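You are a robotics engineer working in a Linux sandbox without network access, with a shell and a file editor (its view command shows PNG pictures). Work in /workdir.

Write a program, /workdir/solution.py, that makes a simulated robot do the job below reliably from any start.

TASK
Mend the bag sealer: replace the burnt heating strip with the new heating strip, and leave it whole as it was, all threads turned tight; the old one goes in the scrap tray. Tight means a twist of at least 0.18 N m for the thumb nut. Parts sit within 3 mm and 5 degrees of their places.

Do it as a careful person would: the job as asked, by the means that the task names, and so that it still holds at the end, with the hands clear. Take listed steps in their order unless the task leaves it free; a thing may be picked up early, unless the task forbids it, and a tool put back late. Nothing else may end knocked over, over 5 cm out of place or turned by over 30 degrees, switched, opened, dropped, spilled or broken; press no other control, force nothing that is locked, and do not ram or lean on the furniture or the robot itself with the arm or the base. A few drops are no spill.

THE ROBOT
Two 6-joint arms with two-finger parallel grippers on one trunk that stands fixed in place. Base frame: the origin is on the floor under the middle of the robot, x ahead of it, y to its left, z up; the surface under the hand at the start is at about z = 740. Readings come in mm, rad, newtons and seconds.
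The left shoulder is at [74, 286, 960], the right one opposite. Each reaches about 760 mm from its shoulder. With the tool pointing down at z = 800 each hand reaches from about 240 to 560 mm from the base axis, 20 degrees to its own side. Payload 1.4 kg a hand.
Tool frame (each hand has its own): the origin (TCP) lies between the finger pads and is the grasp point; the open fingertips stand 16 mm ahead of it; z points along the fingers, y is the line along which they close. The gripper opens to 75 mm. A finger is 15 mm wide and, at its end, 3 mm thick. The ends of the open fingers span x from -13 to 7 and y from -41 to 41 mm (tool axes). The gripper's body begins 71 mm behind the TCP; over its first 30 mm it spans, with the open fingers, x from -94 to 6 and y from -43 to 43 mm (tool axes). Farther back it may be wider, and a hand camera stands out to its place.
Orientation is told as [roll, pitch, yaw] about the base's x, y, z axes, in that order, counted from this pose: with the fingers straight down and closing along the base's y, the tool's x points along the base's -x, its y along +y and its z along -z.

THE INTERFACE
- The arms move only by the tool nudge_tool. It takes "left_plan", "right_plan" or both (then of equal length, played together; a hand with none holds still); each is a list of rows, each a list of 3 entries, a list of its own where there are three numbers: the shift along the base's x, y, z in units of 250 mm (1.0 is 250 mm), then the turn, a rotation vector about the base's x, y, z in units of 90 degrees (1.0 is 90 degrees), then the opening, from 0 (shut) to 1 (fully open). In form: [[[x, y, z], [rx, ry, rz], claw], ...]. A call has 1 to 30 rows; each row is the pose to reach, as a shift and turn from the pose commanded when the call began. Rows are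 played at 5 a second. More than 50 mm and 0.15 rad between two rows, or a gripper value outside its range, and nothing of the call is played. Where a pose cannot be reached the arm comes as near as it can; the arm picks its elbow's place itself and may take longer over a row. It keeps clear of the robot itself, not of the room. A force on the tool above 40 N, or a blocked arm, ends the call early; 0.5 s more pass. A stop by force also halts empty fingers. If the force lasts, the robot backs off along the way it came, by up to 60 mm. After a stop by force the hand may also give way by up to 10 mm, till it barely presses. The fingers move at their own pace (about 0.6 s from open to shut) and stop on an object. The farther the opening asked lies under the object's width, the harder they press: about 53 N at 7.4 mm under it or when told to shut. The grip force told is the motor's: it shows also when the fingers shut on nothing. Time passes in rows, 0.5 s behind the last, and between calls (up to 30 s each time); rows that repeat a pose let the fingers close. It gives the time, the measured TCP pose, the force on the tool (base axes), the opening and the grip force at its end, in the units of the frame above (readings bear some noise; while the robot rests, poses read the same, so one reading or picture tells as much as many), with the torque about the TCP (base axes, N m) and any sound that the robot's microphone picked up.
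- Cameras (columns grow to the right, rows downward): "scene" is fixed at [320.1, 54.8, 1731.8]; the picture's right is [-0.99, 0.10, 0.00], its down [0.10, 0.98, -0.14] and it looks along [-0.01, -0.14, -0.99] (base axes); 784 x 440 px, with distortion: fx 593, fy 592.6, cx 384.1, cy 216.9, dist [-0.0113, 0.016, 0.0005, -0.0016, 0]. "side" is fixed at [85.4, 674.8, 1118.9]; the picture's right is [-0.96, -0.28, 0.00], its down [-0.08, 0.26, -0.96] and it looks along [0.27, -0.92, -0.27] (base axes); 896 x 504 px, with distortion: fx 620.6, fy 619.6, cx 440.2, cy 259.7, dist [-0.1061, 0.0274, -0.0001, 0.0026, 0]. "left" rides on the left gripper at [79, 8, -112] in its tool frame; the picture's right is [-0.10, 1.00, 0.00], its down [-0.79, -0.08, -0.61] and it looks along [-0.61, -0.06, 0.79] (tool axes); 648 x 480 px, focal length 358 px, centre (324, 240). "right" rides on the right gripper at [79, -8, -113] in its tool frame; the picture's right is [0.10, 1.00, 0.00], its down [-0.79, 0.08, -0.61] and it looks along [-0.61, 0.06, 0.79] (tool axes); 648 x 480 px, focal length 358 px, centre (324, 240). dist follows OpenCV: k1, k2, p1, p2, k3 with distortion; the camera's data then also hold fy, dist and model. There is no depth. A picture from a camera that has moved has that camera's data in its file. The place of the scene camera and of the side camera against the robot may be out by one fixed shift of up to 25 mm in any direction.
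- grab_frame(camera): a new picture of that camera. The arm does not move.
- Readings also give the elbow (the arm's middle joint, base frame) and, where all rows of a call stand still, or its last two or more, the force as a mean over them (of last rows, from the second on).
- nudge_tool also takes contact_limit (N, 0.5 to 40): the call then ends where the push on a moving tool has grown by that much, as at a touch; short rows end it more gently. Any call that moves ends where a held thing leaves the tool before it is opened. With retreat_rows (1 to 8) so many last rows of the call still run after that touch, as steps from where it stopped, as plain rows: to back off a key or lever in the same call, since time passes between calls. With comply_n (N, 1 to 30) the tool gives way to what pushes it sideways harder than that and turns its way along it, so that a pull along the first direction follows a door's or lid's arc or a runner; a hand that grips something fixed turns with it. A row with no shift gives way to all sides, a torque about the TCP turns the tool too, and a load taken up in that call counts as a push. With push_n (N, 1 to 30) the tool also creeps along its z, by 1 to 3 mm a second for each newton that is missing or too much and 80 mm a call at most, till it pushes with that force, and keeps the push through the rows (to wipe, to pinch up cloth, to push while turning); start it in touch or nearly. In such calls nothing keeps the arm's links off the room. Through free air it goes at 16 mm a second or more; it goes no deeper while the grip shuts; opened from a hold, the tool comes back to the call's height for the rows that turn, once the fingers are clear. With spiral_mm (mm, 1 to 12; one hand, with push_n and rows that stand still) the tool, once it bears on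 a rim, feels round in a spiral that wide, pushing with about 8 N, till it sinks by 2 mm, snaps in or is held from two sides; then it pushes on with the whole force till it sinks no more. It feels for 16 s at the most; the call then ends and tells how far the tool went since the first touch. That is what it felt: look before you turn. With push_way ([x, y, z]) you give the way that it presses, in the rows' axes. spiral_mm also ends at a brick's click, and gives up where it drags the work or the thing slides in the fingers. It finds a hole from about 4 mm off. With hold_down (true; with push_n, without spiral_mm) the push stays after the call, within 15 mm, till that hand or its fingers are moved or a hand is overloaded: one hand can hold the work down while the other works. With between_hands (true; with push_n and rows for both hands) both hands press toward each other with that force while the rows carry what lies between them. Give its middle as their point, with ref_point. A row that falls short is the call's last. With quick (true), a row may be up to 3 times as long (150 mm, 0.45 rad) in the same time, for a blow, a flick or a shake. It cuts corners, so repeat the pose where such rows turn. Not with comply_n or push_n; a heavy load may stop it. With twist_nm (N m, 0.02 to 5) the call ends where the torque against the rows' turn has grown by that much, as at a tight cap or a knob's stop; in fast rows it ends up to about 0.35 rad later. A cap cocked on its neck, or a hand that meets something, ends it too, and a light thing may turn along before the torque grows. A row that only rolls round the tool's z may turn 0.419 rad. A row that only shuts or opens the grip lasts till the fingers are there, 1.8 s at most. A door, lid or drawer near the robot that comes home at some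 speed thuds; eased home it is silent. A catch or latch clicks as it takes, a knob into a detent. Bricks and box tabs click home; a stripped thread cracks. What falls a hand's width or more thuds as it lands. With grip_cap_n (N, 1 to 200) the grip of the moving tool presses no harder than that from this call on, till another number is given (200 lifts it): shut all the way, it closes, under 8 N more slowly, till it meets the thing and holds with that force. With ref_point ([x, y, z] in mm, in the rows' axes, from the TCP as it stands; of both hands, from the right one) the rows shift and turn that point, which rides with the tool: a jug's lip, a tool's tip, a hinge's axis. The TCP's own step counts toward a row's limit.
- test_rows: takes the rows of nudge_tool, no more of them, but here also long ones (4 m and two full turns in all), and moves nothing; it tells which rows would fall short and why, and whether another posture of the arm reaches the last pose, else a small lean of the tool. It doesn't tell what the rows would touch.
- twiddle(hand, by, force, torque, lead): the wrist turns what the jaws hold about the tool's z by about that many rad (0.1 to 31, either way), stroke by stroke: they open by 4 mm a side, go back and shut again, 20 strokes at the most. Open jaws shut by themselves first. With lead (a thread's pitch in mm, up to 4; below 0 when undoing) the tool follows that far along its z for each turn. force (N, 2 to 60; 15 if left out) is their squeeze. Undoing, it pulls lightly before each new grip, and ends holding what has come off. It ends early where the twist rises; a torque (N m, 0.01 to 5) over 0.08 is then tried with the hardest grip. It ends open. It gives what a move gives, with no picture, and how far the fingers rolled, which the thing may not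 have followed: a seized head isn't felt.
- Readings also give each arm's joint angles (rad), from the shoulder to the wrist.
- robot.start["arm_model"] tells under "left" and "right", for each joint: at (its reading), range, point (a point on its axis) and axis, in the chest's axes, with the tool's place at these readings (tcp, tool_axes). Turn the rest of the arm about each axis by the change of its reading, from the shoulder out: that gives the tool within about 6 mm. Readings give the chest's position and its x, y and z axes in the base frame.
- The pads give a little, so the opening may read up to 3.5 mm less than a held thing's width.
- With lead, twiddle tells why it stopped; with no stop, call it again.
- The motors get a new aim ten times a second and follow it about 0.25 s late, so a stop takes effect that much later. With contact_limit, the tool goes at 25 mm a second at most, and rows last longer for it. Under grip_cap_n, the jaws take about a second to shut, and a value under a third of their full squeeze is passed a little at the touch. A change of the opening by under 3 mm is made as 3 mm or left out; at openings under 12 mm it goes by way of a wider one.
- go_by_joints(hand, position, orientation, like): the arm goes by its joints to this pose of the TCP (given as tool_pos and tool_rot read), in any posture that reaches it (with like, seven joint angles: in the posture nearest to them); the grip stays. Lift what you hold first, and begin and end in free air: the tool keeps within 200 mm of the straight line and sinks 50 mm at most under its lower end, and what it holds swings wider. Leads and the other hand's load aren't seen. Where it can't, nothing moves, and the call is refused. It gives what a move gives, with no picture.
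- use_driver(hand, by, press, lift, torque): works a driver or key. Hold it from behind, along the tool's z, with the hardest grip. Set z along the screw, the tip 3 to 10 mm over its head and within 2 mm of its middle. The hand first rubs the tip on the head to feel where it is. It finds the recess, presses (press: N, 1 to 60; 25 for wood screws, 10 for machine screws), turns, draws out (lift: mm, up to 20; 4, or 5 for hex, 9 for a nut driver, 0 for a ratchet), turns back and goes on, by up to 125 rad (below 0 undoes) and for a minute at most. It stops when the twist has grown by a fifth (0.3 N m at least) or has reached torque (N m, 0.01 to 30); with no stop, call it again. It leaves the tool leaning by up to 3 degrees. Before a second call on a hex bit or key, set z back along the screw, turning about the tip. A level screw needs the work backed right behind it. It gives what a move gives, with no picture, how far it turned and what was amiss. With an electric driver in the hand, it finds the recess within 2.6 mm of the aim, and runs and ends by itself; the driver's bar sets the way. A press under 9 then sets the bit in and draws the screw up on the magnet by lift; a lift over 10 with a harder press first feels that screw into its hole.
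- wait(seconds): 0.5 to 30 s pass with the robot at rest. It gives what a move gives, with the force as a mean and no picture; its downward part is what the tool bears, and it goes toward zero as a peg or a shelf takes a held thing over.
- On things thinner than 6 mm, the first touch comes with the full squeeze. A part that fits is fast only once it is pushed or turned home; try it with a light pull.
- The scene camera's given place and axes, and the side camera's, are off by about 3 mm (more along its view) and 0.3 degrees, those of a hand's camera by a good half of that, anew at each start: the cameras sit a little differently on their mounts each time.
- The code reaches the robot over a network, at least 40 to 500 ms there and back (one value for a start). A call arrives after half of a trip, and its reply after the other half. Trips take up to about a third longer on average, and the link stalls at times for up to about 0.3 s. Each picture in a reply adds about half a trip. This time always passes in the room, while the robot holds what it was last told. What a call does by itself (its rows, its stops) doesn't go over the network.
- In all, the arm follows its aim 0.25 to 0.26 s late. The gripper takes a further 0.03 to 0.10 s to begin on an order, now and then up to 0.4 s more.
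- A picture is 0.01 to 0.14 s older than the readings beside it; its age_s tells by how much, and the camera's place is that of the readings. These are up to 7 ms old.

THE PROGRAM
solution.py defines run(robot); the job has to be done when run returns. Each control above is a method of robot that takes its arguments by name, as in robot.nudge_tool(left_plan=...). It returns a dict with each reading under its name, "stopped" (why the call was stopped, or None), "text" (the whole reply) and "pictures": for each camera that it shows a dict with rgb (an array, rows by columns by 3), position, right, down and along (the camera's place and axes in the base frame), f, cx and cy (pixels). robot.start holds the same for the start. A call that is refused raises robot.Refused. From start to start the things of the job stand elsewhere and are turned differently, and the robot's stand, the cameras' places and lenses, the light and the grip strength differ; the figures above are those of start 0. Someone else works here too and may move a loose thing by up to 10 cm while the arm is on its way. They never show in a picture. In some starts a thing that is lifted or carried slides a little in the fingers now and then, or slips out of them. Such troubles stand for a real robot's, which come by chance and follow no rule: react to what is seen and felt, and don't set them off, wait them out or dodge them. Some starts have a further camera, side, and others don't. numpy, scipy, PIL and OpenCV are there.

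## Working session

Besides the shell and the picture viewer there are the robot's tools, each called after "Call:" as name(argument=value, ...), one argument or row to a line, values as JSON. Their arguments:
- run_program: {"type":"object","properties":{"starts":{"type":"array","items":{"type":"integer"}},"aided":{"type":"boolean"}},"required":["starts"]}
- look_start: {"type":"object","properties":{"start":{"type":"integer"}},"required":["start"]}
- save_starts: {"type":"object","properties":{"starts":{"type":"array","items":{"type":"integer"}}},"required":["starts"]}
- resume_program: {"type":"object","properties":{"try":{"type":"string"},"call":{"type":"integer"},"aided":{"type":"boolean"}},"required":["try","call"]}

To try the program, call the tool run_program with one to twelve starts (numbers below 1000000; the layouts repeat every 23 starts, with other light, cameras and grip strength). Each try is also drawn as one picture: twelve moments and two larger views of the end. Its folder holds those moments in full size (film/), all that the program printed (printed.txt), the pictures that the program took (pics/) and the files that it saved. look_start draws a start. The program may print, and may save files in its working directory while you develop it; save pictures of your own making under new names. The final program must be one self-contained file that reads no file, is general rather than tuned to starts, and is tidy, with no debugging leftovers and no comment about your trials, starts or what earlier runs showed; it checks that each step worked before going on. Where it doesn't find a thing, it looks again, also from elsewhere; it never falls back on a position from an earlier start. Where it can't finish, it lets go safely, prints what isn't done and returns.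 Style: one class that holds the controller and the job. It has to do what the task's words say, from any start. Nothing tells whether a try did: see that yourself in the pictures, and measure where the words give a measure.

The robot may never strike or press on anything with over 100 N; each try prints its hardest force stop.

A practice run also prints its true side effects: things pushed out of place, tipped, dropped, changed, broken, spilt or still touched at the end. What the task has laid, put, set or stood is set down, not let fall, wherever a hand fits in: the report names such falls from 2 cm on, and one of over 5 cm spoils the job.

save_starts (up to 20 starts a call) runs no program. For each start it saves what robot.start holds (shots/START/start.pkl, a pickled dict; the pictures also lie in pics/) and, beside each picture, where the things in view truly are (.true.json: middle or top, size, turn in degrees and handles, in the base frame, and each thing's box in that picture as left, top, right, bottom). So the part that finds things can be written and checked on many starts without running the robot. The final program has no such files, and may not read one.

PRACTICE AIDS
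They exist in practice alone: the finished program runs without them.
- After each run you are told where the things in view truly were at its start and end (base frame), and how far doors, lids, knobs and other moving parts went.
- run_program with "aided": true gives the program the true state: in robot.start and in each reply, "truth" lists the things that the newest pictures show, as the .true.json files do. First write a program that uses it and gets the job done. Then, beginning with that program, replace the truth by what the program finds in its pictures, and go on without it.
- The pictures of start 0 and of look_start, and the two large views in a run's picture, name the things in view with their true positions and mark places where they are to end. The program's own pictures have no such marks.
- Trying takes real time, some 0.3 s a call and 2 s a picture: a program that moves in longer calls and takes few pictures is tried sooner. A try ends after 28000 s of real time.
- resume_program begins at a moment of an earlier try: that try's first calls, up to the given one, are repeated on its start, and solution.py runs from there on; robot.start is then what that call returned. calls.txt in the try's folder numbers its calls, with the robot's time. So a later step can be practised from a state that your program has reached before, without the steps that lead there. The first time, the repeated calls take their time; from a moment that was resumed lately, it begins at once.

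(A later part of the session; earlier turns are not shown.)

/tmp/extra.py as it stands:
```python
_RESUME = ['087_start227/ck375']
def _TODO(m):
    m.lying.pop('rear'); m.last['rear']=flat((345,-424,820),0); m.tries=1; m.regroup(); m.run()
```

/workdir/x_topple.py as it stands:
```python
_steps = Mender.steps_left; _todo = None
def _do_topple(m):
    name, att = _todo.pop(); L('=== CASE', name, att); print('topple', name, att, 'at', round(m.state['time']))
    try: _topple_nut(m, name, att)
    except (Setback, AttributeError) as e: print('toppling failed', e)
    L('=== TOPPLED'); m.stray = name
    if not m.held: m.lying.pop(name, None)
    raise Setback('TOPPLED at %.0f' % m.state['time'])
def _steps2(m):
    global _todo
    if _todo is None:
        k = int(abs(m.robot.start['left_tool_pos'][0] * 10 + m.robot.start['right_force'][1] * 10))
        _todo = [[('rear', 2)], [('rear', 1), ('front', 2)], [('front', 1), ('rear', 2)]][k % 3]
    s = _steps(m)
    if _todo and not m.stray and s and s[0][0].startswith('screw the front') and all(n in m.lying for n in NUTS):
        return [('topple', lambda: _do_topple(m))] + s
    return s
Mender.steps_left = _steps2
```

Call:
run_program(
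  starts=[70009,70032,70055,70072,70095,70118,70133,70156,70190,70206,70227,70243],
)

```text
start 70009: the program ran to its end; ended at 1064 s after 525 calls; force stops 0; side effects: none; picture: runs/091_start70009/film.png
truly, at the start (base frame, mm): bag sealer middle [531.0, -188.0, 803.0], turned -92.0 degrees; new heating strip middle [346.0, -244.0, 748.0], turned 82.0 degrees; strip cover middle [536.0, -160.0, 823.0], turned -92.0 degrees; thumb nut middle [540.0, -52.0, 836.0], turned -92.0 degrees; thumb nut middle [532.0, -268.0, 836.0], turned -92.0 degrees; scrap tray top [433.0, 180.0, 744.0], turned 162.0 degrees; spares tray middle [350.0, -227.0, 748.0], turned -102.0 degrees; scrap tray middle [433.0, 180.0, 748.0], turned 162.0 degrees; sealer arm middle [525.0, -462.0, 958.0], turned to 140.0 degrees (shut 0.0, open 140.0)
truly, at the end (base frame, mm): bag sealer middle [531.0, -188.0, 803.0], turned -92.0 degrees; new heating strip middle [536.0, -159.0, 821.0], turned 88.0 degrees; strip cover middle [536.0, -159.0, 823.0], turned -92.0 degrees; thumb nut middle [539.0, -52.0, 836.0], turned -109.0 degrees; thumb nut middle [532.0, -268.0, 836.0], turned -38.0 degrees; burnt heating strip middle [434.0, 181.0, 748.0], turned 162.0 degrees; scrap tray top [433.0, 180.0, 744.0], turned 162.0 degrees; spares tray middle [350.0, -227.0, 748.0], turned -102.0 degrees; sealer arm middle [526.0, -462.0, 958.0], turned to 140.0 degrees (shut 0.0, open 140.0); scrap tray middle [433.0, 180.0, 748.0], turned 162.0 degrees
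truly, parts that move: sealer arm turns from 0 (shut) to 140 (open) degrees: 140 at the start, 140 to 140 on the way, 140 at the end
Setback: the strip cover isn't where it was.
topple rear 2 at 555
Setback: TOPPLED at 605.
The sealer is mended.
cpu 64

start 70032: the program ran to its end; ended at 1213 s after 506 calls; force stops 0; side effects: none; picture: runs/091_start70032/film.png
truly, at the start (base frame, mm): bag sealer middle [531.0, -188.0, 803.0], turned -92.0 degrees; new heating strip middle [345.0, -244.0, 748.0], turned 82.0 degrees; strip cover middle [536.0, -160.0, 823.0], turned -92.0 degrees; thumb nut middle [540.0, -52.0, 836.0], turned -92.0 degrees; thumb nut middle [532.0, -268.0, 836.0], turned -92.0 degrees; burnt heating strip middle [536.0, -160.0, 821.0], turned -92.0 degrees; scrap tray top [433.0, 180.0, 744.0], turned 162.0 degrees; spares tray middle [350.0, -227.0, 748.0], turned -102.0 degrees; sealer arm middle [525.0, -462.0, 958.0], turned to 140.0 degrees (shut 0.0, open 140.0); scrap tray middle [433.0, 180.0, 748.0], turned 162.0 degrees
truly, at the end (base frame, mm): bag sealer middle [531.0, -188.0, 803.0], turned -92.0 degrees; new heating strip middle [536.0, -160.0, 821.0], turned 88.0 degrees; strip cover middle [537.0, -159.0, 823.0], turned -92.0 degrees; thumb nut middle [539.0, -52.0, 836.0], turned -106.0 degrees; thumb nut middle [532.0, -268.0, 836.0], turned -122.0 degrees; burnt heating strip middle [434.0, 186.0, 748.0], turned 162.0 degrees; scrap tray top [433.0, 180.0, 744.0], turned 162.0 degrees; spares tray middle [350.0, -227.0, 748.0], turned -102.0 degrees; sealer arm middle [526.0, -462.0, 958.0], turned to 140.0 degrees (shut 0.0, open 140.0); scrap tray middle [433.0, 180.0, 748.0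], turned 162.0 degrees
truly, parts that move: sealer arm turns from 0 (shut) to 140 (open) degrees: 140 at the start, 140 to 140 on the way, 140 at the end
Setback: the strip cover slipped out of the fingers.
topple front 2 at 660
toppling failed the fingers don't get around the front nut
Setback: TOPPLED at 677.
topple rear 1 at 721
Setback: TOPPLED at 754.
The sealer is mended.
cpu 73

start 70055: the program ran to its end; ended at 1381 s after 607 calls; force stops 0; side effects: none; picture: runs/091_start70055/film.png
truly, at the start (base frame, mm): bag sealer middle [531.0, -188.0, 803.0], turned -92.0 degrees; new heating strip middle [345.0, -244.0, 748.0], turned 82.0 degrees; strip cover middle [536.0, -160.0, 823.0], turned -92.0 degrees; thumb nut middle [540.0, -52.0, 836.0], turned -92.0 degrees; thumb nut middle [532.0, -268.0, 836.0], turned -92.0 degrees; burnt heating strip middle [536.0, -160.0, 821.0], turned -92.0 degrees; scrap tray top [433.0, 180.0, 744.0], turned 162.0 degrees; spares tray middle [350.0, -227.0, 748.0], turned -102.0 degrees; sealer arm middle [525.0, -462.0, 958.0], turned to 140.0 degrees (shut 0.0, open 140.0); scrap tray middle [433.0, 180.0, 748.0], turned 162.0 degrees
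truly, at the end (base frame, mm): bag sealer middle [530.0, -188.0, 803.0], turned -92.0 degrees; new heating strip middle [535.0, -159.0, 821.0], turned 89.0 degrees; strip cover middle [536.0, -160.0, 823.0], turned 88.0 degrees; thumb nut middle [538.0, -52.0, 836.0], turned 92.0 degrees; thumb nut middle [532.0, -268.0, 836.0], turned -95.0 degrees; burnt heating strip middle [434.0, 174.0, 748.0], turned 163.0 degrees; scrap tray top [433.0, 180.0, 744.0], turned 162.0 degrees; spares tray middle [350.0, -227.0, 748.0], turned -102.0 degrees; sealer arm middle [526.0, -462.0, 958.0], turned to 140.0 degrees (shut 0.0, open 140.0); scrap tray middle [433.0, 180.0, 748.0], turned 162.0 degrees
truly, parts that move: sealer arm turns from 0 (shut) to 140 (open) degrees: 140 at the start, 140 to 140 on the way, 140 at the end
Setback: the burnt strip slipped out of the fingers.
Setback: the new strip slipped out of the fingers.
topple rear 2 at 759
Setback: TOPPLED at 818.
Setback: the rear nut slipped out of the fingers.
topple front 1 at 908
Setback: TOPPLED at 945.
Setback: the rear nut isn't where it was.
The sealer is mended.
cpu 171

start 70072: the program ran to its end; ended at 1084 s after 429 calls; force stops 0; side effects: none; picture: runs/091_start70072/film.png
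truly, at the start (base frame, mm): bag sealer middle [502.0, -123.0, 803.0], turned -110.0 degrees; new heating strip middle [325.0, -65.0, 748.0], turned -87.0 degrees; strip cover middle [516.0, -98.0, 823.0], turned -110.0 degrees; thumb nut middle [553.0, 3.0, 836.0], turned -110.0 degrees; thumb nut middle [478.0, -199.0, 836.0], turned -110.0 degrees; scrap tray top [406.0, 271.0, 744.0], turned 169.0 degrees; sealer arm middle [411.0, -382.0, 958.0], turned to 140.0 degrees (shut 0.0, open 140.0); scrap tray middle [406.0, 271.0, 748.0], turned 169.0 degrees; spares tray middle [320.0, -65.0, 748.0], turned -87.0 degrees
truly, at the end (base frame, mm): bag sealer middle [501.0, -123.0, 803.0], turned -110.0 degrees; new heating strip middle [515.0, -98.0, 821.0], turned -110.0 degrees; strip cover middle [515.0, -99.0, 823.0], turned -110.0 degrees; thumb nut middle [551.0, 4.0, 836.0], turned -112.0 degrees; thumb nut middle [478.0, -199.0, 836.0], turned 96.0 degrees; burnt heating strip middle [408.0, 275.0, 748.0], turned 169.0 degrees; scrap tray top [406.0, 271.0, 744.0], turned 169.0 degrees; sealer arm middle [412.0, -382.0, 958.0], turned to 140.0 degrees (shut 0.0, open 140.0); scrap tray middle [406.0, 271.0, 748.0], turned 169.0 degrees; spares tray middle [320.0, -65.0, 748.0], turned -87.0 degrees
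truly, parts that move: sealer arm turns from 0 (shut) to 140 (open) degrees: 140 at the start, 140 to 140 on the way, 140 at the end
topple rear 2 at 638
toppling failed no free way for the left hand
Setback: TOPPLED at 647.
The sealer is mended.
cpu 58

start 70095: the program ran to its end; ended at 1159 s after 546 calls; force stops 0; side effects: none; picture: runs/091_start70095/film.png
truly, at the start (base frame, mm): bag sealer middle [502.0, -123.0, 803.0], turned -110.0 degrees; new heating strip middle [325.0, -65.0, 748.0], turned -87.0 degrees; strip cover middle [516.0, -98.0, 823.0], turned -110.0 degrees; thumb nut middle [553.0, 3.0, 836.0], turned -110.0 degrees; thumb nut middle [478.0, -199.0, 836.0], turned -110.0 degrees; scrap tray top [406.0, 271.0, 744.0], turned 169.0 degrees; sealer arm middle [411.0, -382.0, 958.0], turned to 140.0 degrees (shut 0.0, open 140.0); spares tray middle [320.0, -65.0, 748.0], turned -87.0 degrees; scrap tray middle [406.0, 271.0, 748.0], turned 169.0 degrees
truly, at the end (base frame, mm): bag sealer middle [501.0, -123.0, 803.0], turned -110.0 degrees; new heating strip middle [515.0, -97.0, 821.0], turned -110.0 degrees; strip cover middle [515.0, -99.0, 823.0], turned -110.0 degrees; thumb nut middle [551.0, 4.0, 836.0], turned -107.0 degrees; thumb nut middle [478.0, -199.0, 836.0], turned -146.0 degrees; burnt heating strip middle [411.0, 270.0, 748.0], turned 169.0 degrees; scrap tray top [406.0, 271.0, 744.0], turned 169.0 degrees; sealer arm middle [412.0, -382.0, 958.0], turned to 140.0 degrees (shut 0.0, open 140.0); scrap tray middle [406.0, 271.0, 748.0], turned 169.0 degrees; spares tray middle [320.0, -65.0, 748.0], turned -87.0 degrees
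truly, parts that move: sealer arm turns from 0 (shut) to 140 (open) degrees: 140 at the start, 140 to 140 on the way, 140 at the end
topple rear 2 at 546
Setback: TOPPLED at 614.
Setback: the fingers don't get around the rear nut.
The sealer is mended.
cpu 77

start 70118: the program ran to its end; ended at 1578 s after 621 calls; force stops 0; side effects: none; picture: runs/091_start70118/film.png
truly, at the start (base frame, mm): bag sealer middle [502.0, -123.0, 803.0], turned -110.0 degrees; new heating strip middle [325.0, -65.0, 748.0], turned -87.0 degrees; strip cover middle [516.0, -98.0, 823.0], turned -110.0 degrees; thumb nut middle [553.0, 3.0, 836.0], turned -110.0 degrees; thumb nut middle [478.0, -199.0, 836.0], turned -110.0 degrees; scrap tray top [406.0, 271.0, 744.0], turned 169.0 degrees; sealer arm middle [411.0, -382.0, 958.0], turned to 140.0 degrees (shut 0.0, open 140.0); spares tray middle [320.0, -65.0, 748.0], turned -87.0 degrees; scrap tray middle [406.0, 271.0, 748.0], turned 169.0 degrees
truly, at the end (base frame, mm): bag sealer middle [501.0, -122.0, 803.0], turned -110.0 degrees; new heating strip middle [515.0, -97.0, 821.0], turned -110.0 degrees; strip cover middle [515.0, -99.0, 823.0], turned -110.0 degrees; thumb nut middle [551.0, 4.0, 836.0], turned 87.0 degrees; thumb nut middle [478.0, -199.0, 836.0], turned -172.0 degrees; burnt heating strip middle [412.0, 270.0, 748.0], turned 168.0 degrees; scrap tray top [406.0, 271.0, 744.0], turned 169.0 degrees; sealer arm middle [412.0, -382.0, 958.0], turned to 140.0 degrees (shut 0.0, open 140.0); scrap tray middle [406.0, 271.0, 748.0], turned 169.0 degrees; spares tray middle [319.0, -65.0, 748.0], turned -87.0 degrees
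truly, parts that move: sealer arm turns from 0 (shut) to 140 (open) degrees: 140 at the start, 140 to 140 on the way, 140 at the end
topple rear 2 at 698
Setback: TOPPLED at 784.
Setback: the rear nut isn't where it seemed to be.
topple front 1 at 978
Setback: TOPPLED at 1029.
The sealer is mended.
cpu 95

start 70133: the program ran to its end; ended at 2030 s after 978 calls; force stops 0; side effects: none; picture: runs/091_start70133/film.png
truly, at the start (base frame, mm): bag sealer middle [460.0, -120.0, 803.0], turned -104.0 degrees; new heating strip middle [254.0, -145.0, 748.0], turned 95.0 degrees; strip cover middle [471.0, -94.0, 823.0], turned -104.0 degrees; thumb nut middle [497.0, 11.0, 836.0], turned -104.0 degrees; thumb nut middle [445.0, -199.0, 836.0], turned -104.0 degrees; scrap tray top [438.0, 143.0, 744.0], turned -180.0 degrees; sealer arm middle [398.0, -387.0, 958.0], turned to 140.0 degrees (shut 0.0, open 140.0); spares tray middle [281.0, -122.0, 748.0], turned -84.0 degrees; scrap tray middle [438.0, 143.0, 748.0], turned -180.0 degrees; bag sealer leaflet middle [722.0, -174.0, 873.0], turned -100.0 degrees
truly, at the end (base frame, mm): bag sealer middle [460.0, -120.0, 803.0], turned -104.0 degrees; new heating strip middle [471.0, -93.0, 821.0], turned 76.0 degrees; strip cover middle [472.0, -93.0, 823.0], turned -104.0 degrees; thumb nut middle [320.0, -146.0, 751.0], turned 178.0 degrees; thumb nut middle [291.0, -93.0, 751.0], turned -62.0 degrees; burnt heating strip middle [456.0, 140.0, 748.0], turned 1.0 degrees; scrap tray top [438.0, 143.0, 744.0], turned -180.0 degrees; sealer arm middle [398.0, -387.0, 958.0], turned to 140.0 degrees (shut 0.0, open 140.0); spares tray middle [281.0, -122.0, 748.0], turned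 -84.0 degrees; scrap tray middle [438.0, 143.0, 748.0], turned -180.0 degrees
truly, parts that move: sealer arm turns from 0 (shut) to 140 (open) degrees: 140 at the start, 140 to 140 on the way, 140 at the end
topple front 2 at 550
toppling failed the front nut slipped out of the fingers
Setback: TOPPLED at 626.
topple rear 1 at 732
toppling failed the rear nut isn't where it was
Setback: TOPPLED at 737.
Setback: the rear nut isn't where it seemed to be.
Setback: the rear nut isn't where it seemed to be.
Setback: the rear nut isn't where it seemed to be.
Setback: the rear nut isn't where it seemed to be.
Setback: the rear nut isn't where it seemed to be.
Setback: the rear nut isn't where it seemed to be.
Setback: the rear nut isn't where it seemed to be.
Setback: the rear nut isn't where it seemed to be.
Setback: the rear nut isn't where it seemed to be.
Setback: the rear nut isn't where it seemed to be.
Not done: pick up the rear nut; screw the front nut on; screw the rear nut on.
cpu 465

start 70156: the program ran to its end; ended at 1116 s after 480 calls; force stops 0; side effects: none; picture: runs/091_start70156/film.png
truly, at the start (base frame, mm): bag sealer middle [460.0, -120.0, 803.0], turned -104.0 degrees; new heating strip middle [254.0, -145.0, 748.0], turned 95.0 degrees; strip cover middle [471.0, -94.0, 823.0], turned -104.0 degrees; thumb nut middle [497.0, 11.0, 836.0], turned -104.0 degrees; thumb nut middle [445.0, -199.0, 836.0], turned -104.0 degrees; burnt heating strip middle [471.0, -94.0, 821.0], turned -104.0 degrees; scrap tray top [438.0, 143.0, 744.0], turned -180.0 degrees; sealer arm middle [397.0, -387.0, 958.0], turned to 140.0 degrees (shut 0.0, open 140.0); spares tray middle [281.0, -122.0, 748.0], turned -84.0 degrees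; scrap tray middle [438.0, 143.0, 748.0], turned -180.0 degrees
truly, at the end (base frame, mm): bag sealer middle [460.0, -120.0, 803.0], turned -104.0 degrees; new heating strip middle [471.0, -93.0, 821.0], turned 76.0 degrees; strip cover middle [471.0, -93.0, 823.0], turned -104.0 degrees; thumb nut middle [497.0, 11.0, 836.0], turned -110.0 degrees; thumb nut middle [445.0, -199.0, 836.0], turned 162.0 degrees; burnt heating strip middle [443.0, 143.0, 748.0], turned 0.0 degrees; scrap tray top [438.0, 143.0, 744.0], turned -180.0 degrees; sealer arm middle [398.0, -387.0, 958.0], turned to 140.0 degrees (shut 0.0, open 140.0); spares tray middle [281.0, -122.0, 748.0], turned -84.0 degrees; scrap tray middle [438.0, 143.0, 748.0], turned -180.0 degrees
truly, parts that move: sealer arm turns from 0 (shut) to 140 (open) degrees: 140 at the start, 140 to 140 on the way, 140 at the end
Setback: no free way for the right hand.
topple rear 2 at 597
Setback: TOPPLED at 656.
The sealer is mended.
cpu 75

start 70190: the program ran to its end; ended at 1089 s after 483 calls; force stops 0; side effects: none; picture: runs/091_start70190/film.png
truly, at the start (base frame, mm): bag sealer middle [445.0, -23.0, 803.0], turned -84.0 degrees; new heating strip middle [267.0, -30.0, 748.0], turned 94.0 degrees; strip cover middle [445.0, 6.0, 823.0], turned -84.0 degrees; thumb nut middle [433.0, 113.0, 836.0], turned -84.0 degrees; thumb nut middle [457.0, -102.0, 836.0], turned -84.0 degrees; burnt heating strip middle [445.0, 6.0, 821.0], turned -84.0 degrees; scrap tray top [460.0, 255.0, 744.0], turned 172.0 degrees; sealer arm middle [479.0, -295.0, 958.0], turned to 140.0 degrees (shut 0.0, open 140.0); spares tray middle [298.0, 2.0, 748.0], turned -90.0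 degrees; scrap tray middle [460.0, 255.0, 748.0], turned 172.0 degrees
truly, at the end (base frame, mm): bag sealer middle [444.0, -23.0, 803.0], turned -83.0 degrees; new heating strip middle [446.0, 7.0, 821.0], turned 97.0 degrees; strip cover middle [445.0, 6.0, 823.0], turned -83.0 degrees; thumb nut middle [433.0, 113.0, 836.0], turned -148.0 degrees; thumb nut middle [457.0, -102.0, 836.0], turned 67.0 degrees; burnt heating strip middle [466.0, 249.0, 748.0], turned -8.0 degrees; scrap tray top [460.0, 255.0, 744.0], turned 172.0 degrees; sealer arm middle [479.0, -295.0, 958.0], turned to 140.0 degrees (shut 0.0, open 140.0); scrap tray middle [460.0, 255.0, 748.0], turned 172.0 degrees; spares tray middle [300.0, 2.0, 748.0], turned -89.0 degrees
truly, parts that move: sealer arm turns from 0 (shut) to 140 (open) degrees: 140 at the start, 140 to 140 on the way, 140 at the end
topple rear 2 at 624
Setback: TOPPLED at 698.
The sealer is mended.
cpu 53

start 70206: the program ran to its end; ended at 1177 s after 504 calls; force stops 0; side effects: none; picture: runs/091_start70206/film.png
truly, at the start (base frame, mm): bag sealer middle [485.0, -179.0, 803.0], turned -87.0 degrees; new heating strip middle [308.0, -178.0, 748.0], turned 107.0 degrees; strip cover middle [488.0, -151.0, 823.0], turned -87.0 degrees; thumb nut middle [482.0, -43.0, 836.0], turned -87.0 degrees; thumb nut middle [493.0, -259.0, 836.0], turned -87.0 degrees; scrap tray top [379.0, 182.0, 744.0], turned 171.0 degrees; spares tray middle [306.0, -146.0, 748.0], turned -93.0 degrees; sealer arm middle [502.0, -453.0, 958.0], turned to 140.0 degrees (shut 0.0, open 140.0); scrap tray middle [379.0, 182.0, 748.0], turned 171.0 degrees
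truly, at the end (base frame, mm): bag sealer middle [485.0, -179.0, 803.0], turned -87.0 degrees; new heating strip middle [487.0, -150.0, 821.0], turned -87.0 degrees; strip cover middle [489.0, -150.0, 823.0], turned -87.0 degrees; thumb nut middle [482.0, -43.0, 836.0], turned -149.0 degrees; thumb nut middle [493.0, -259.0, 836.0], turned -142.0 degrees; burnt heating strip middle [389.0, 180.0, 748.0], turned 169.0 degrees; scrap tray top [379.0, 182.0, 744.0], turned 171.0 degrees; sealer arm middle [502.0, -453.0, 958.0], turned to 140.0 degrees (shut 0.0, open 140.0); spares tray middle [307.0, -146.0, 748.0], turned -93.0 degrees; scrap tray middle [379.0, 182.0, 748.0], turned 171.0 degrees
truly, parts that move: sealer arm turns from 0 (shut) to 140 (open) degrees: 140 at the start, 140 to 140 on the way, 140 at the end
topple rear 2 at 650
Setback: TOPPLED at 715.
The sealer is mended.
cpu 56

start 70227: the program ran to its end; ended at 1330 s after 620 calls; force stops 0; side effects: none; picture: runs/091_start70227/film.png
truly, at the start (base frame, mm): bag sealer middle [466.0, -63.0, 803.0], turned -75.0 degrees; new heating strip middle [288.0, -2.0, 748.0], turned -88.0 degrees; strip cover middle [462.0, -34.0, 823.0], turned -75.0 degrees; thumb nut middle [435.0, 70.0, 836.0], turned -75.0 degrees; thumb nut middle [490.0, -139.0, 836.0], turned -75.0 degrees; burnt heating strip middle [462.0, -34.0, 821.0], turned -75.0 degrees; scrap tray top [383.0, 276.0, 744.0], turned -176.0 degrees; scrap tray middle [383.0, 276.0, 748.0], turned -176.0 degrees; spares tray middle [284.0, -27.0, 748.0], turned -97.0 degrees; sealer arm middle [539.0, -327.0, 958.0], turned to 140.0 degrees (shut 0.0, open 140.0)
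truly, at the end (base frame, mm): bag sealer middle [466.0, -62.0, 803.0], turned -76.0 degrees; new heating strip middle [463.0, -33.0, 821.0], turned -76.0 degrees; strip cover middle [463.0, -33.0, 823.0], turned -75.0 degrees; thumb nut middle [436.0, 70.0, 836.0], turned -112.0 degrees; thumb nut middle [490.0, -139.0, 836.0], turned -71.0 degrees; burnt heating strip middle [398.0, 263.0, 748.0], turned 4.0 degrees; scrap tray top [383.0, 276.0, 744.0], turned -176.0 degrees; scrap tray middle [383.0, 276.0, 748.0], turned -176.0 degrees; sealer arm middle [538.0, -327.0, 958.0], turned to 140.0 degrees (shut 0.0, open 140.0); spares tray middle [284.0, -27.0, 748.0], turned -97.0 degrees
truly, parts that move: sealer arm turns from 0 (shut) to 140 (open) degrees: 140 at the start, 140 to 140 on the way, 140 at the end
Setback: the strip cover isn't where it was.
topple rear 2 at 624
Setback: TOPPLED at 683.
topple front 1 at 775
Setback: TOPPLED at 812.
Setback: the fingers don't get around the rear nut.
Setback: the fingers don't get around the rear nut.
The sealer is mended.
cpu 82

start 70243: the program ran to its end; ended at 919 s after 410 calls; force stops 0; side effects: none; picture: runs/091_start70243/film.png
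truly, at the start (base frame, mm): bag sealer middle [468.0, -73.0, 803.0], turned -99.0 degrees; new heating strip middle [283.0, -43.0, 748.0], turned 107.0 degrees; strip cover middle [476.0, -46.0, 823.0], turned -99.0 degrees; thumb nut middle [493.0, 60.0, 836.0], turned -99.0 degrees; thumb nut middle [460.0, -153.0, 836.0], turned -99.0 degrees; scrap tray top [383.0, 282.0, 744.0], turned -174.0 degrees; sealer arm middle [431.0, -345.0, 958.0], turned to 140.0 degrees (shut 0.0, open 140.0); spares tray middle [295.0, -78.0, 748.0], turned -86.0 degrees; scrap tray middle [383.0, 282.0, 748.0], turned -174.0 degrees
truly, at the end (base frame, mm): bag sealer middle [468.0, -73.0, 803.0], turned -98.0 degrees; new heating strip middle [476.0, -45.0, 821.0], turned 82.0 degrees; strip cover middle [476.0, -45.0, 823.0], turned -98.0 degrees; thumb nut middle [492.0, 61.0, 836.0], turned -162.0 degrees; thumb nut middle [460.0, -153.0, 836.0], turned 4.0 degrees; burnt heating strip middle [403.0, 277.0, 748.0], turned 5.0 degrees; scrap tray top [383.0, 282.0, 744.0], turned -174.0 degrees; sealer arm middle [432.0, -345.0, 958.0], turned to 140.0 degrees (shut 0.0, open 140.0); scrap tray middle [383.0, 282.0, 748.0], turned -174.0 degrees; spares tray middle [299.0, -80.0, 748.0], turned -85.0 degrees
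truly, parts that move: sealer arm turns from 0 (shut) to 140 (open) degrees: 140 at the start, 140 to 140 on the way, 140 at the end
topple rear 2 at 496
Setback: TOPPLED at 564.
The sealer is mended.
cpu 64
```

```bash
cd /workdir; cp -r src src_bak19; awk '/=== CASE/{p=1} p' runs/091_start70133/log.txt | grep -E "CASE|TOPPLED|SETBACK|EXAMINED|  roll|STRAY|  spot|heard|left the tool|CHECKPOINT (put|lift)" | cut -c1-200 | head -70
```

```text
 550.4 #241 === CASE front 2
 550.4 #241    roll ('right', '[370.7  20.6 757.5] [-180.    40.  -134.1]', '[ 295.3 -339.9  756.2] [  -0.    75.  -134.1]') cpu 1.74
 571.6 #252 CHECKPOINT lift 252
 589.2 #259 CHECKPOINT put 259
 598.5 #262    EXAMINED front (13, 13) 14 upright [ 308.1 -326.   754. ] [ 0.   0.  91.7]
 598.5 #262    roll ('right', '[ 299.7 -331.7  760.1] [-180.   42. -146.]', '[ 294.4 -338.8  756.2] [   0.   75. -146.]') cpu 2.81
 615.1 #268 CHECKPOINT lift 268
 626.5 #270   nudge r n22 d[ -26.5 -270.6 -137. ] r[  34.4   18.7 -125.7]  -> [302.0, -344.5, 858.6] F[-0.2, 0.3, 0.6] M[0.01, 0.02, -0.01] w0.0 39N ['heard: thud', 'stopped in row 21 (right hand): th
 626.5 #270 !! SETBACK put the front nut slipped out of the fingers
 626.5 #270 === TOPPLED
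 697.6 #300    STRAY front (13, 13) [374.2 -76.6 754.1] [  -0.    0. -180.] truth []
 704.8 #303    EXAMINED front (13, 13) 14 upright [378.5 -66.6 768. ] [  0.    0.  135.4]
 704.8 #303    spot right [285. -95. 758.] [ 0.   0.  42.3] cpu 0.16
 720.7 #312 CHECKPOINT lift 312
 732.3 #320 CHECKPOINT put 320
 732.3 #320 === CASE rear 1
 732.3 #320    roll ('right', '[379.2 -61.4 756.4] [180.  -30.  -84.2]', '[270.7 -26.7 760.2] [ -0.  -75.   95.8]') cpu 0.46
 736.7 #322 !! SETBACK approach the rear nut isn't where it was
 736.7 #322 === TOPPLED
 744.8 #329    STRAY rear (13, 13) [ 314.5 -151.2  758. ] [  -0.    0. -180.] truth []
 753.7 #331 !! SETBACK examine the rear nut isn't where it seemed to be
 815.9 #360    STRAY rear (13, 13) [445.7  -5.8 754.1] [   0.    0. -180.] truth []
 850.5 #383 !! SETBACK examine the rear nut isn't where it seemed to be
 909.1 #410    STRAY rear (7.0, 13) [181.6  30.2 766. ] [  0.   0. 175.] truth []
 943.8 #433 !! SETBACK examine the rear nut isn't where it seemed to be
1002.9 #460    STRAY rear (7.0, 13) [ 227.5 -243.5  766. ] [ -0.    0.  142.9] truth []
1043.4 #486 !! SETBACK examine the rear nut isn't where it seemed to be
1109.7 #515    STRAY rear (7.0, 13) [ 169.  -291.2  766.1] [-0.   0.  88.2] truth []
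1221.1 #574    STRAY rear (7.0, 13) [ 315.5 -430.4  766. ] [ -0.    0.  117.5] truth []
1233.8 #578 !! SETBACK examine the rear nut isn't where it seemed to be
1302.9 #608    STRAY rear (7.0, 13) [ 421.4 -184.6  853.6] [-30.9  -2.   74.7] truth []
1342.1 #634 !! SETBACK examine the rear nut isn't where it seemed to be
1400.6 #661    STRAY rear (7.0, 13) [341.  144.3 770. ] [-0.   0.  88.1] truth []
1446.8 #690 !! SETBACK examine the rear nut isn't where it seemed to be
1534.8 #732    STRAY rear (7.0, 13) [176.1 -88.8 766. ] [ 0.  -0.  -0.5] truth []
1569.4 #755 !! SETBACK examine the rear nut isn't where it seemed to be
1628.1 #782    STRAY rear (7.0, 13) [ 175.  -134.4  766. ] [ 0.  -0.  -0.8] truth []
1746.0 #844    STRAY rear (7.0, 13) [ 174.1 -157.2  766. ] [-0.  -0.  -0.3] truth []
1830.1 #882    STRAY rear (7.0, 13) [ 174.3 -164.2  766. ] [-0. -0. -1.] truth []
1916.4 #921    STRAY rear (7.0, 13) [ 172.8 -220.1  766. ] [-0.  -0.  -0.5] truth []
1916.4 #921 !! SETBACK examine the rear nut isn't where it seemed to be
1977.2 #948    STRAY rear (7.0, 13) [550.2 123.6 779. ] [-0.  -0.  84.8] truth []
2021.5 #975 !! SETBACK examine the rear nut isn't where it seemed to be
```

View /workdir/runs/091_start70133/film.png

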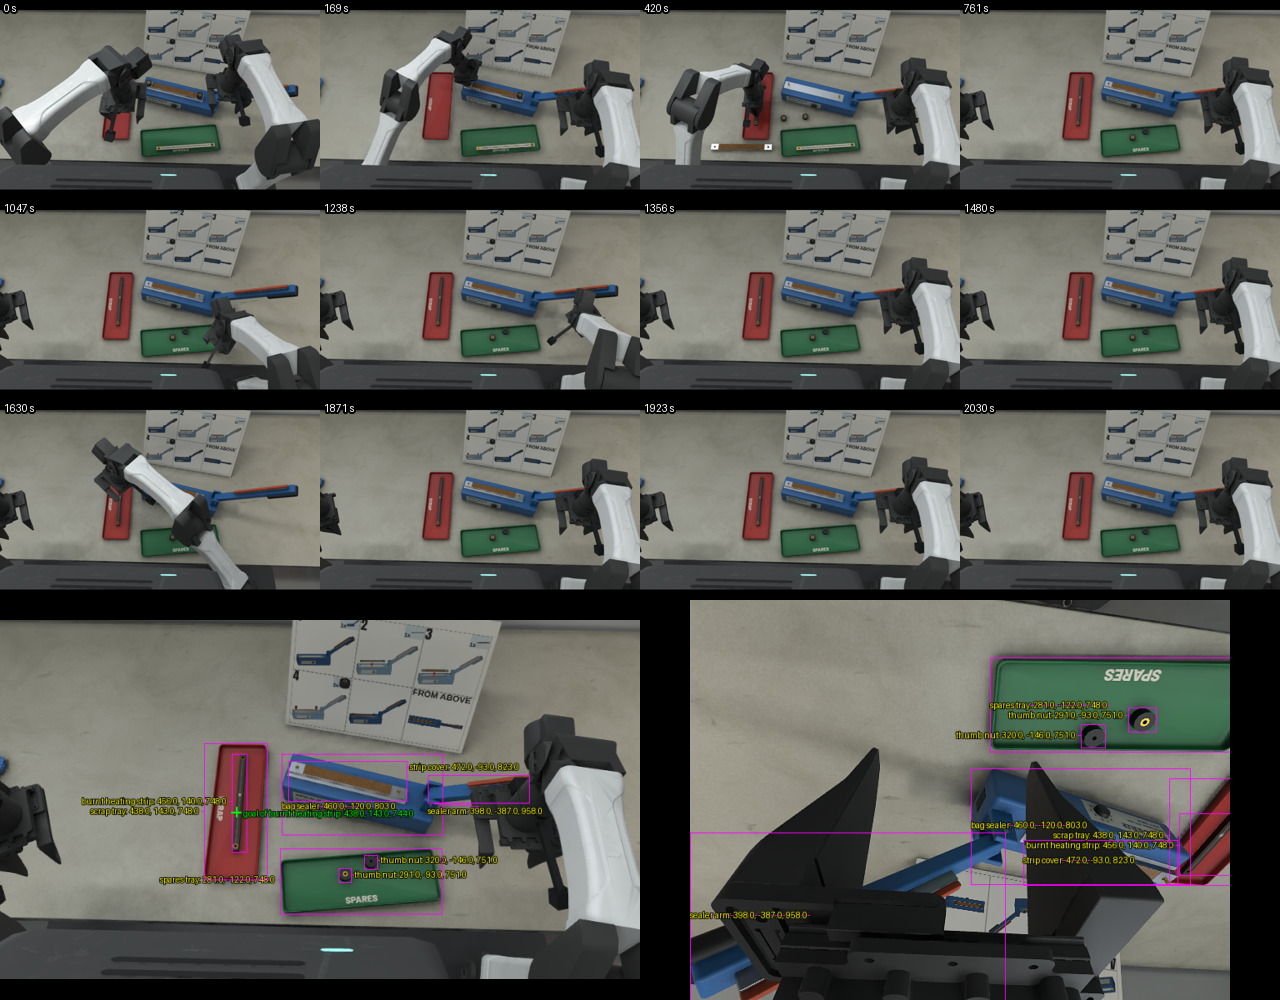

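```bash
cd /workdir && grep -E "^ *[0-9.]+ #(300|303|322|329|330|331) " runs/091_start70133/log.txt | grep -v "span 6 \|sealer_model" | cut -c1-330 | tail -42
```

```text
 697.6 #300 > examine front
 704.8 #303   locate 343 nut_model span 30 share 0.89 vis 1.0 chg [  3.98 -10.13 -10.95  -0.31  -0.57   0.  ] sd [0.29 0.07 0.8  0.78 0.77 0.01]
 704.8 #303   locate 344 contour_model span 30 share 0.4 vis 1.0 chg [  0.45  -9.19 -11.16  -2.78   3.98  -4.41] sd [0.99 0.89 1.37 3.81 2.14 1.89]
 704.8 #303   locate 345 contour_model span 30 share 0.41 vis 1.0 chg [-2.68 -8.35 -5.23 -0.73  1.04  3.54] sd [0.58 0.92 1.53 3.82 1.61 1.41]
 704.8 #303   locate 346 contour_model span 30 share 0.44 vis 1.0 chg [-5.75 -2.77 -2.91 -1.26  2.4  -2.32] sd [0.24 0.67 1.09 2.98 1.21 0.99]
 704.8 #303   locate 347 contour_model span 30 share 0.45 vis 1.0 chg [-7.25  3.81 -1.44 -2.49 -5.37 -5.24] sd [0.45 1.51 1.42 6.5  1.07 1.09]
 704.8 #303   locate 348 contour_model span 30 share 0.36 vis 1.0 chg [-9.6   5.58 -8.61  5.52 -1.14 -0.03] sd [0.65 0.8  1.59 3.22 2.17 1.91]
 704.8 #303   locate 349 contour_model span 30 share 0.91 vis 1.0 chg [  4.22 -10.29 -11.37   0.45  -0.25  -0.  ] sd [0.4  0.1  0.78 0.75 1.43 0.01]
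 704.8 #303    EXAMINED front (13, 13) 14 upright [378.5 -66.6 768. ] [  0.    0.  135.4]
 704.8 #303 > plan_turning front
 704.8 #303    plan left lean 25.0 -99.44 25.56
 704.8 #303 > park front
 704.8 #303 > drag_out front
 704.8 #303 > way_to_hook front
 704.8 #303 > way_to_park front
 704.8 #303    spot right [285. -95. 758.] [ 0.   0.  42.3] cpu 0.16
 704.8 #303 > approach front
 736.7 #322   locate 354 contour_model span 8 share 0.08 vis 1.0 chg [ 0.19 -6.    0.03 -0.05  0.01  0.  ] sd [0.85 0.66 7.97 9.99 5.   0.01]
 736.7 #322   locate 355 contour_model span 30 share 0.19 vis 0.72 chg [  5.49 -22.33   0.2   -0.06  -0.07  -0.  ] sd [1.39 0.77 7.85 5.59 4.63 0.01]
 736.7 #322 !! SETBACK approach the rear nut isn't where it was
 736.7 #322 === TOPPLED
 736.7 #322 > regroup
 736.7 #322 > regroup
 744.8 #329    edge 198.58 shift [-18.36  -1.99   7.4    0.     0.    -1.64] mount [ 5.02  2.33 -0.47] [-1.29  1.83 -1.92] {'spares': '[ 276. -128.  744.] [ 0.  0. 94.]', 'scrap': '[440. 136. 744.] [0. 0. 0.]', 'front': '[287.3 -97.3 758. ] [-0. -0. -0.]', 'old': '[457.4 130.6 753. ] [-0.   0.  -0.3]', 'rear': '[ 314.5 -151.2  7
 744.8 #329    STRAY rear (13, 13) [ 314.5 -151.2  758. ] [  -0.    0. -180.] truth []
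 744.8 #329 CHECKPOINT regroup 329
 744.8 #329 CHECKPOINT regroup 329
 744.8 #329 > recover
 744.8 #329 > drag_out rear
 744.8 #329 > way_to_hook rear
 744.8 #329 > examine rear
 753.7 #330   nudge r n9 d[  77.4  201.8 -181.3] r[-4.1  9.3 50. ]  -> [323.5, -133.5, 813.2] F[0.4, 1.3, 0.7] M[-0.03, 0.02, 0.01] w48.7 0N 
 753.7 #331   locate 382 nut_model span 30 share 0.43 vis 1.0 chg [-2.43  2.21  3.46  0.52 -1.02 -0.  ] sd [0.48 0.17 1.52 1.04 1.17 0.01]
 753.7 #331   locate 383 contour_model span 30 share 0.3 vis 1.0 chg [-0.68  1.34  4.4  -3.01  8.97  7.17] sd [0.69 0.86 1.39 3.93 1.97 1.52]
 753.7 #331   locate 384 contour_model span 30 share 0.42 vis 1.0 chg [ -2.68  -4.21 -11.79   0.55   0.59   8.06] sd [0.57 0.75 1.94 2.77 1.05 1.01]
 753.7 #331   locate 385 contour_model span 30 share 0.24 vis 1.0 chg [ 7.63 -8.71 -1.44 -2.46 -0.61  1.3 ] sd [0.65 1.19 2.41 4.12 1.59 1.25]
 753.7 #331   locate 386 contour_model span 30 share 0.37 vis 1.0 chg [-1.86  3.92 10.28 -0.97 -4.03  9.69] sd [0.43 0.64 1.38 2.73 2.37 1.29]
 753.7 #331   locate 387 contour_model span 30 share 0.29 vis 1.0 chg [ 6.52  1.45  3.31 -5.35  0.28 -0.21] sd [1.15 0.98 1.64 4.45 2.76 1.42]
 753.7 #331   locate 388 contour_model span 30 share 0.56 vis 1.0 chg [-0.74  2.65 -0.66 -1.49  3.43  0.  ] sd [0.91 0.37 2.29 1.48 2.82 0.01]
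 753.7 #331 !! SETBACK examine the rear nut isn't where it seemed to be
 753.7 #331 > regroup
 753.7 #331 > regroup
```

```bash
cd /workdir; ls; wc -l src/*.py; cat build.sh
```

```text
__pycache__
a_vision_old.py
build.sh
calib.py
cases.pkl
crop.py
dev.py
dims.py
e2.py
e3.py
e4.py
e5.py
e6.py
e7.py
e8.py
e9.py
e_1.py
e_2.py
e_3.py
e_4.py
e_5.py
ed.py
fake.py
fakeall.sh
fit0.py
fix1.py
fix10.py
fix11.py
fix12.py
fix13.py
fix2.py
fix3.py
fix4.py
fix5.py
fix6.py
fix7.py
fix8.py
fix9.py
kin.py
ld.py
lg.sh
lib0.py
mc.py
mc2.py
mc2all.sh
mc3.py
mc3all.sh
mcall.sh
mont.py
pics
pv.py
res.sh
runs
sb.sh
shots
solution.py
src
src_bak1
src_bak10
src_bak11
src_bak12
src_bak13
src_bak14
src_bak15
src_bak16
src_bak17
src_bak18
src_bak19
src_bak2
src_bak3
src_bak4
src_bak5
src_bak6
src_bak7
src_bak8
src_bak9
start0
summ.py
t1.pkl
t1.py
t10.py
t11.py
t12.py
t13.py
t14.py
t15.py
t16.py
t17.py
t18.py
t19.py
t2.pkl
t2.py
t20.py
t21.py
t22.py
t23.py
t24.py
t25.py
t26.py
t27.py
t28.py
t29.py
t3.py
t30.py
t31.py
t32.py
t33.py
t34.py
t35.py
t36.py
t37.py
t38.py
t39.py
t3b.py
t4.py
t40.py
t41.py
t42.py
t43.py
t44.py
t45.py
t46.py
t47.py
t48.py
t49.py
t5.py
t50.py
t51.py
t52.py
t53.py
t54.py
t55.py
t56.py
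t57.py
t58.py
t59.py
t6.py
t60.py
t61.py
t7.py
t8.py
t9.py
tidy1.py
tidy2.py
v
vis0.py
x1.py
x1.txt
x2.txt
x3.txt
x4.txt
x_drag.py
x_force.py
x_ready.py
x_survey.py
x_topple.py
   438 src/a_vision.py
   126 src/b_arm.py
  1325 src/c_job.py
   116 src/d_run.py
   156 src/z_dev.py
  2161 total
#!/bin/bash
# build.sh [final | extra.py]
cd /workdir
cat src/a_vision.py src/b_arm.py src/c_job.py src/d_run.py > solution.py
if [ "$1" != final ]; then cat src/z_dev.py $1 >> solution.py; fi
python -m py_compile solution.py
```

```bash
cd /workdir; grep -n "    def " src/c_job.py; sed -n '/    def examine/,/    def [a-z_]*(/p' src/c_job.py
```

```text
117:    def __init__(self, robot):
146:    def reading(self, hand):
150:    def bent(self, hand, reading, belief=None):
154:    def tool(self, hand):
158:    def aim(self, hand):
161:    def as_read(self, hand, pose):
164:    def sealer(self, belief=None):
168:    def place_of(self, name):
173:    def sealer_blocks(self):
179:    def blocks(self, but=(), studs=False):
187:    def room(self, hand, pose, opening, blocks, held=None):
203:    def held_by(self, hand):
208:    def play(self, hand, poses, openings=None, touching=False, **options):
233:    def check_grip(self):
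240:    def go(self, hand, pose, opening=None, step=35.0, **options):
243:    def off(self, hand, pose):
247:    def settle(self, hand, pose, within, opening=None, step=12.0):
253:    def set_fingers(self, hand, opening):
256:    def rise(self, hand, height, step):
261:    def aloft(self, hand, pose):
269:    def route(self, hand, start, goal, opening, held):
274:        def wanted(pose):
301:    def travel(self, hand, goal, opening=None, alone=True):
315:    def home(self, hand):
321:    def go_home(self, hands=SIDE):
328:    def lower(self, hand, pose):
341:    def look(self, hand):
349:    def aim_view(self, view):
353:    def find_mount(self, hand):
362:    def sealer_edges(self):
367:    def see_sealer(self, view, span=8):
380:        def miss(belief):
396:    def match_part(self, view, name, guess, span):
412:    def see_part(self, view, name, guess):
419:    def see_held(self, view):
437:    def look_at(self, end, height=45, swing=0, inward=0):
448:    def look_down(self):
459:    def other_views(self, moving):
469:    def spot_sealer(self, view, shown=0.0):
478:    def spot_tray(self, view, name):
483:    def tray_moved(self, name):
490:    def floor_at(self, point):
495:    def rest(self, name, pose):
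509:    def trust(self, name, found):
523:    def spot_part(self, view, name):
551:    def find_part(self, name):
566:    def find_tray(self, name):
569:    def find_edge(self):
578:    def seek(self, title, spot, moving=True):
586:    def look_over(self):
592:    def follow_sealer(self, seen):
599:    def glance(self):
605:    def find_sealer(self):
621:    def find_things(self):
637:    def survey(self):
650:    def hover(self, name, pose):
654:    def room_at_part(self, hand, name, pose, grip, opening):
664:    def way_to_hold(self, hand, name, pose, grip, margin=1.5):
681:    def holds(self, name, poses, grips, margin=1.5):
691:    def bare_table(self):
700:    def barred_to(self, name):
709:    def free_spots(self, name, near):
730:    def can_get_to(self, name, take):
735:    def can_carry(self, name, take, pose):
740:    def takes(self, name, grips):
745:    def way_to_park(self, name, takes, then=None):
750:        def within_reach(spot, hold):
754:        def spots_for(take, margin):
768:    def ways_to_goal(self, name):
778:    def way_to_take(self, name, ends):
787:    def way_to_move(self, name, then):
796:    def way_to_hook(self, name, hands, beyond=0):
815:    def reserve_spots(self):
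823:    def turning_range(self, hand, grip, seat, ahead):
827:        def fits(yaw, heights):
831:        def limit(side):
837:    def plan_turning(self, name):
856:    def opening_for(self, name, hand, pose, grip):
864:    def approach(self, name, take):
893:    def drag_out(self, name):
922:    def shut_on(self, thing, hand):
927:    def grasp(self, name, hand, pose):
946:    def hold(self, name, hand, pose):
956:    def lift(self):
964:    def put(self, pose):
977:    def let_go(self, hand, opening):
984:    def fetch(self, name, ends):
1000:    def park(self, name, then):
1010:    def is_fit(self, name):
1014:    def uncover(self):
1020:    def examine(self, name):
1047:    def way_to_roll(self, name, facing):
1067:    def way_to_pass(self, name):
1084:    def pass_over(self, way):
1102:    def recover(self):
1122:    def swing(self, plan, point, yaw, opening, pace=0.22, **options):
1133:    def comes_off(self, name, hand, pose):
1145:    def unscrew(self, name):
1167:    def start_nut(self, name, plan):
1176:    def moment(self, hand):
1179:    def tighten(self, plan, point, twist):
1190:    def screw_on(self, name):
1221:    def sight(self, goal):
1231:    def held_off(self, goal):
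1236:    def over(self, goal, height, tilt=0.0, yaw=0.0):
1240:    def carry(self, poses, **options):
1245:    def onto_stud(self, goal, tilt):
1270:    def onto_studs(self, goal):
1291:    def is_seated(self, seat, pose):
1297:    def check_seat(self, name, pose):
1314:    def install(self, name):
    def examine(self, name):
        """Look at the fallen part from close by, to tell just where and in which attitude it lies.

        Returns the way in which a nut's top faces. Its brass insert tells that, seen along its axis.
        """
        for _ in range(3):
            grips = [grip for grip in self.parts[name].grips if grip[0, 2] > -0.3]    # the others look straight down
            stands = self.holds(name, [raised(self.lying[name], 20)], grips)
            stand = next((stand for stand in stands if self.can_get_to(name, stand)), None)
            if not stand:
                break
            self.travel(stand.hand, raised(stand.pose @ stand.grip, HOVER), self.parts[name].opening + 12)
            view, fits = self.look(stand.hand), []
            for thing in ATTITUDES[name]:
                self.parts[name] = thing
                found = self.match_part(view, name, self.rest(name, stand.pose), 30)
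                fits.append((found.share + 0.3 * (thing is PARTS[name] and found.share > 0.7), thing, found))
            _, self.parts[name], found = max(fits, key=lambda entry: entry[0])
            if found.share < 0.6:
                break
            self.lying[name], eye = self.rest(name, found.pose), at(inv(found.pose), view.pose[:3, 3])
            if name not in NUTS or self.parts[name].round or abs(eye[0]) > 25:
                brass = colours(view.rgb)["brass"] * shade(view, [at(found.pose, self.parts[name].hull * 0.8)], 0)
                return (view.pose - found.pose)[:3, 3] * (1 if brass.sum() > 15 else -1)
        self.searched.append(at(self.lying[name], self.parts[name].hull))
        raise Setback(f"the {self.parts[name].title} isn't where it seemed to be")

    def way_to_roll(self, name, facing):
```

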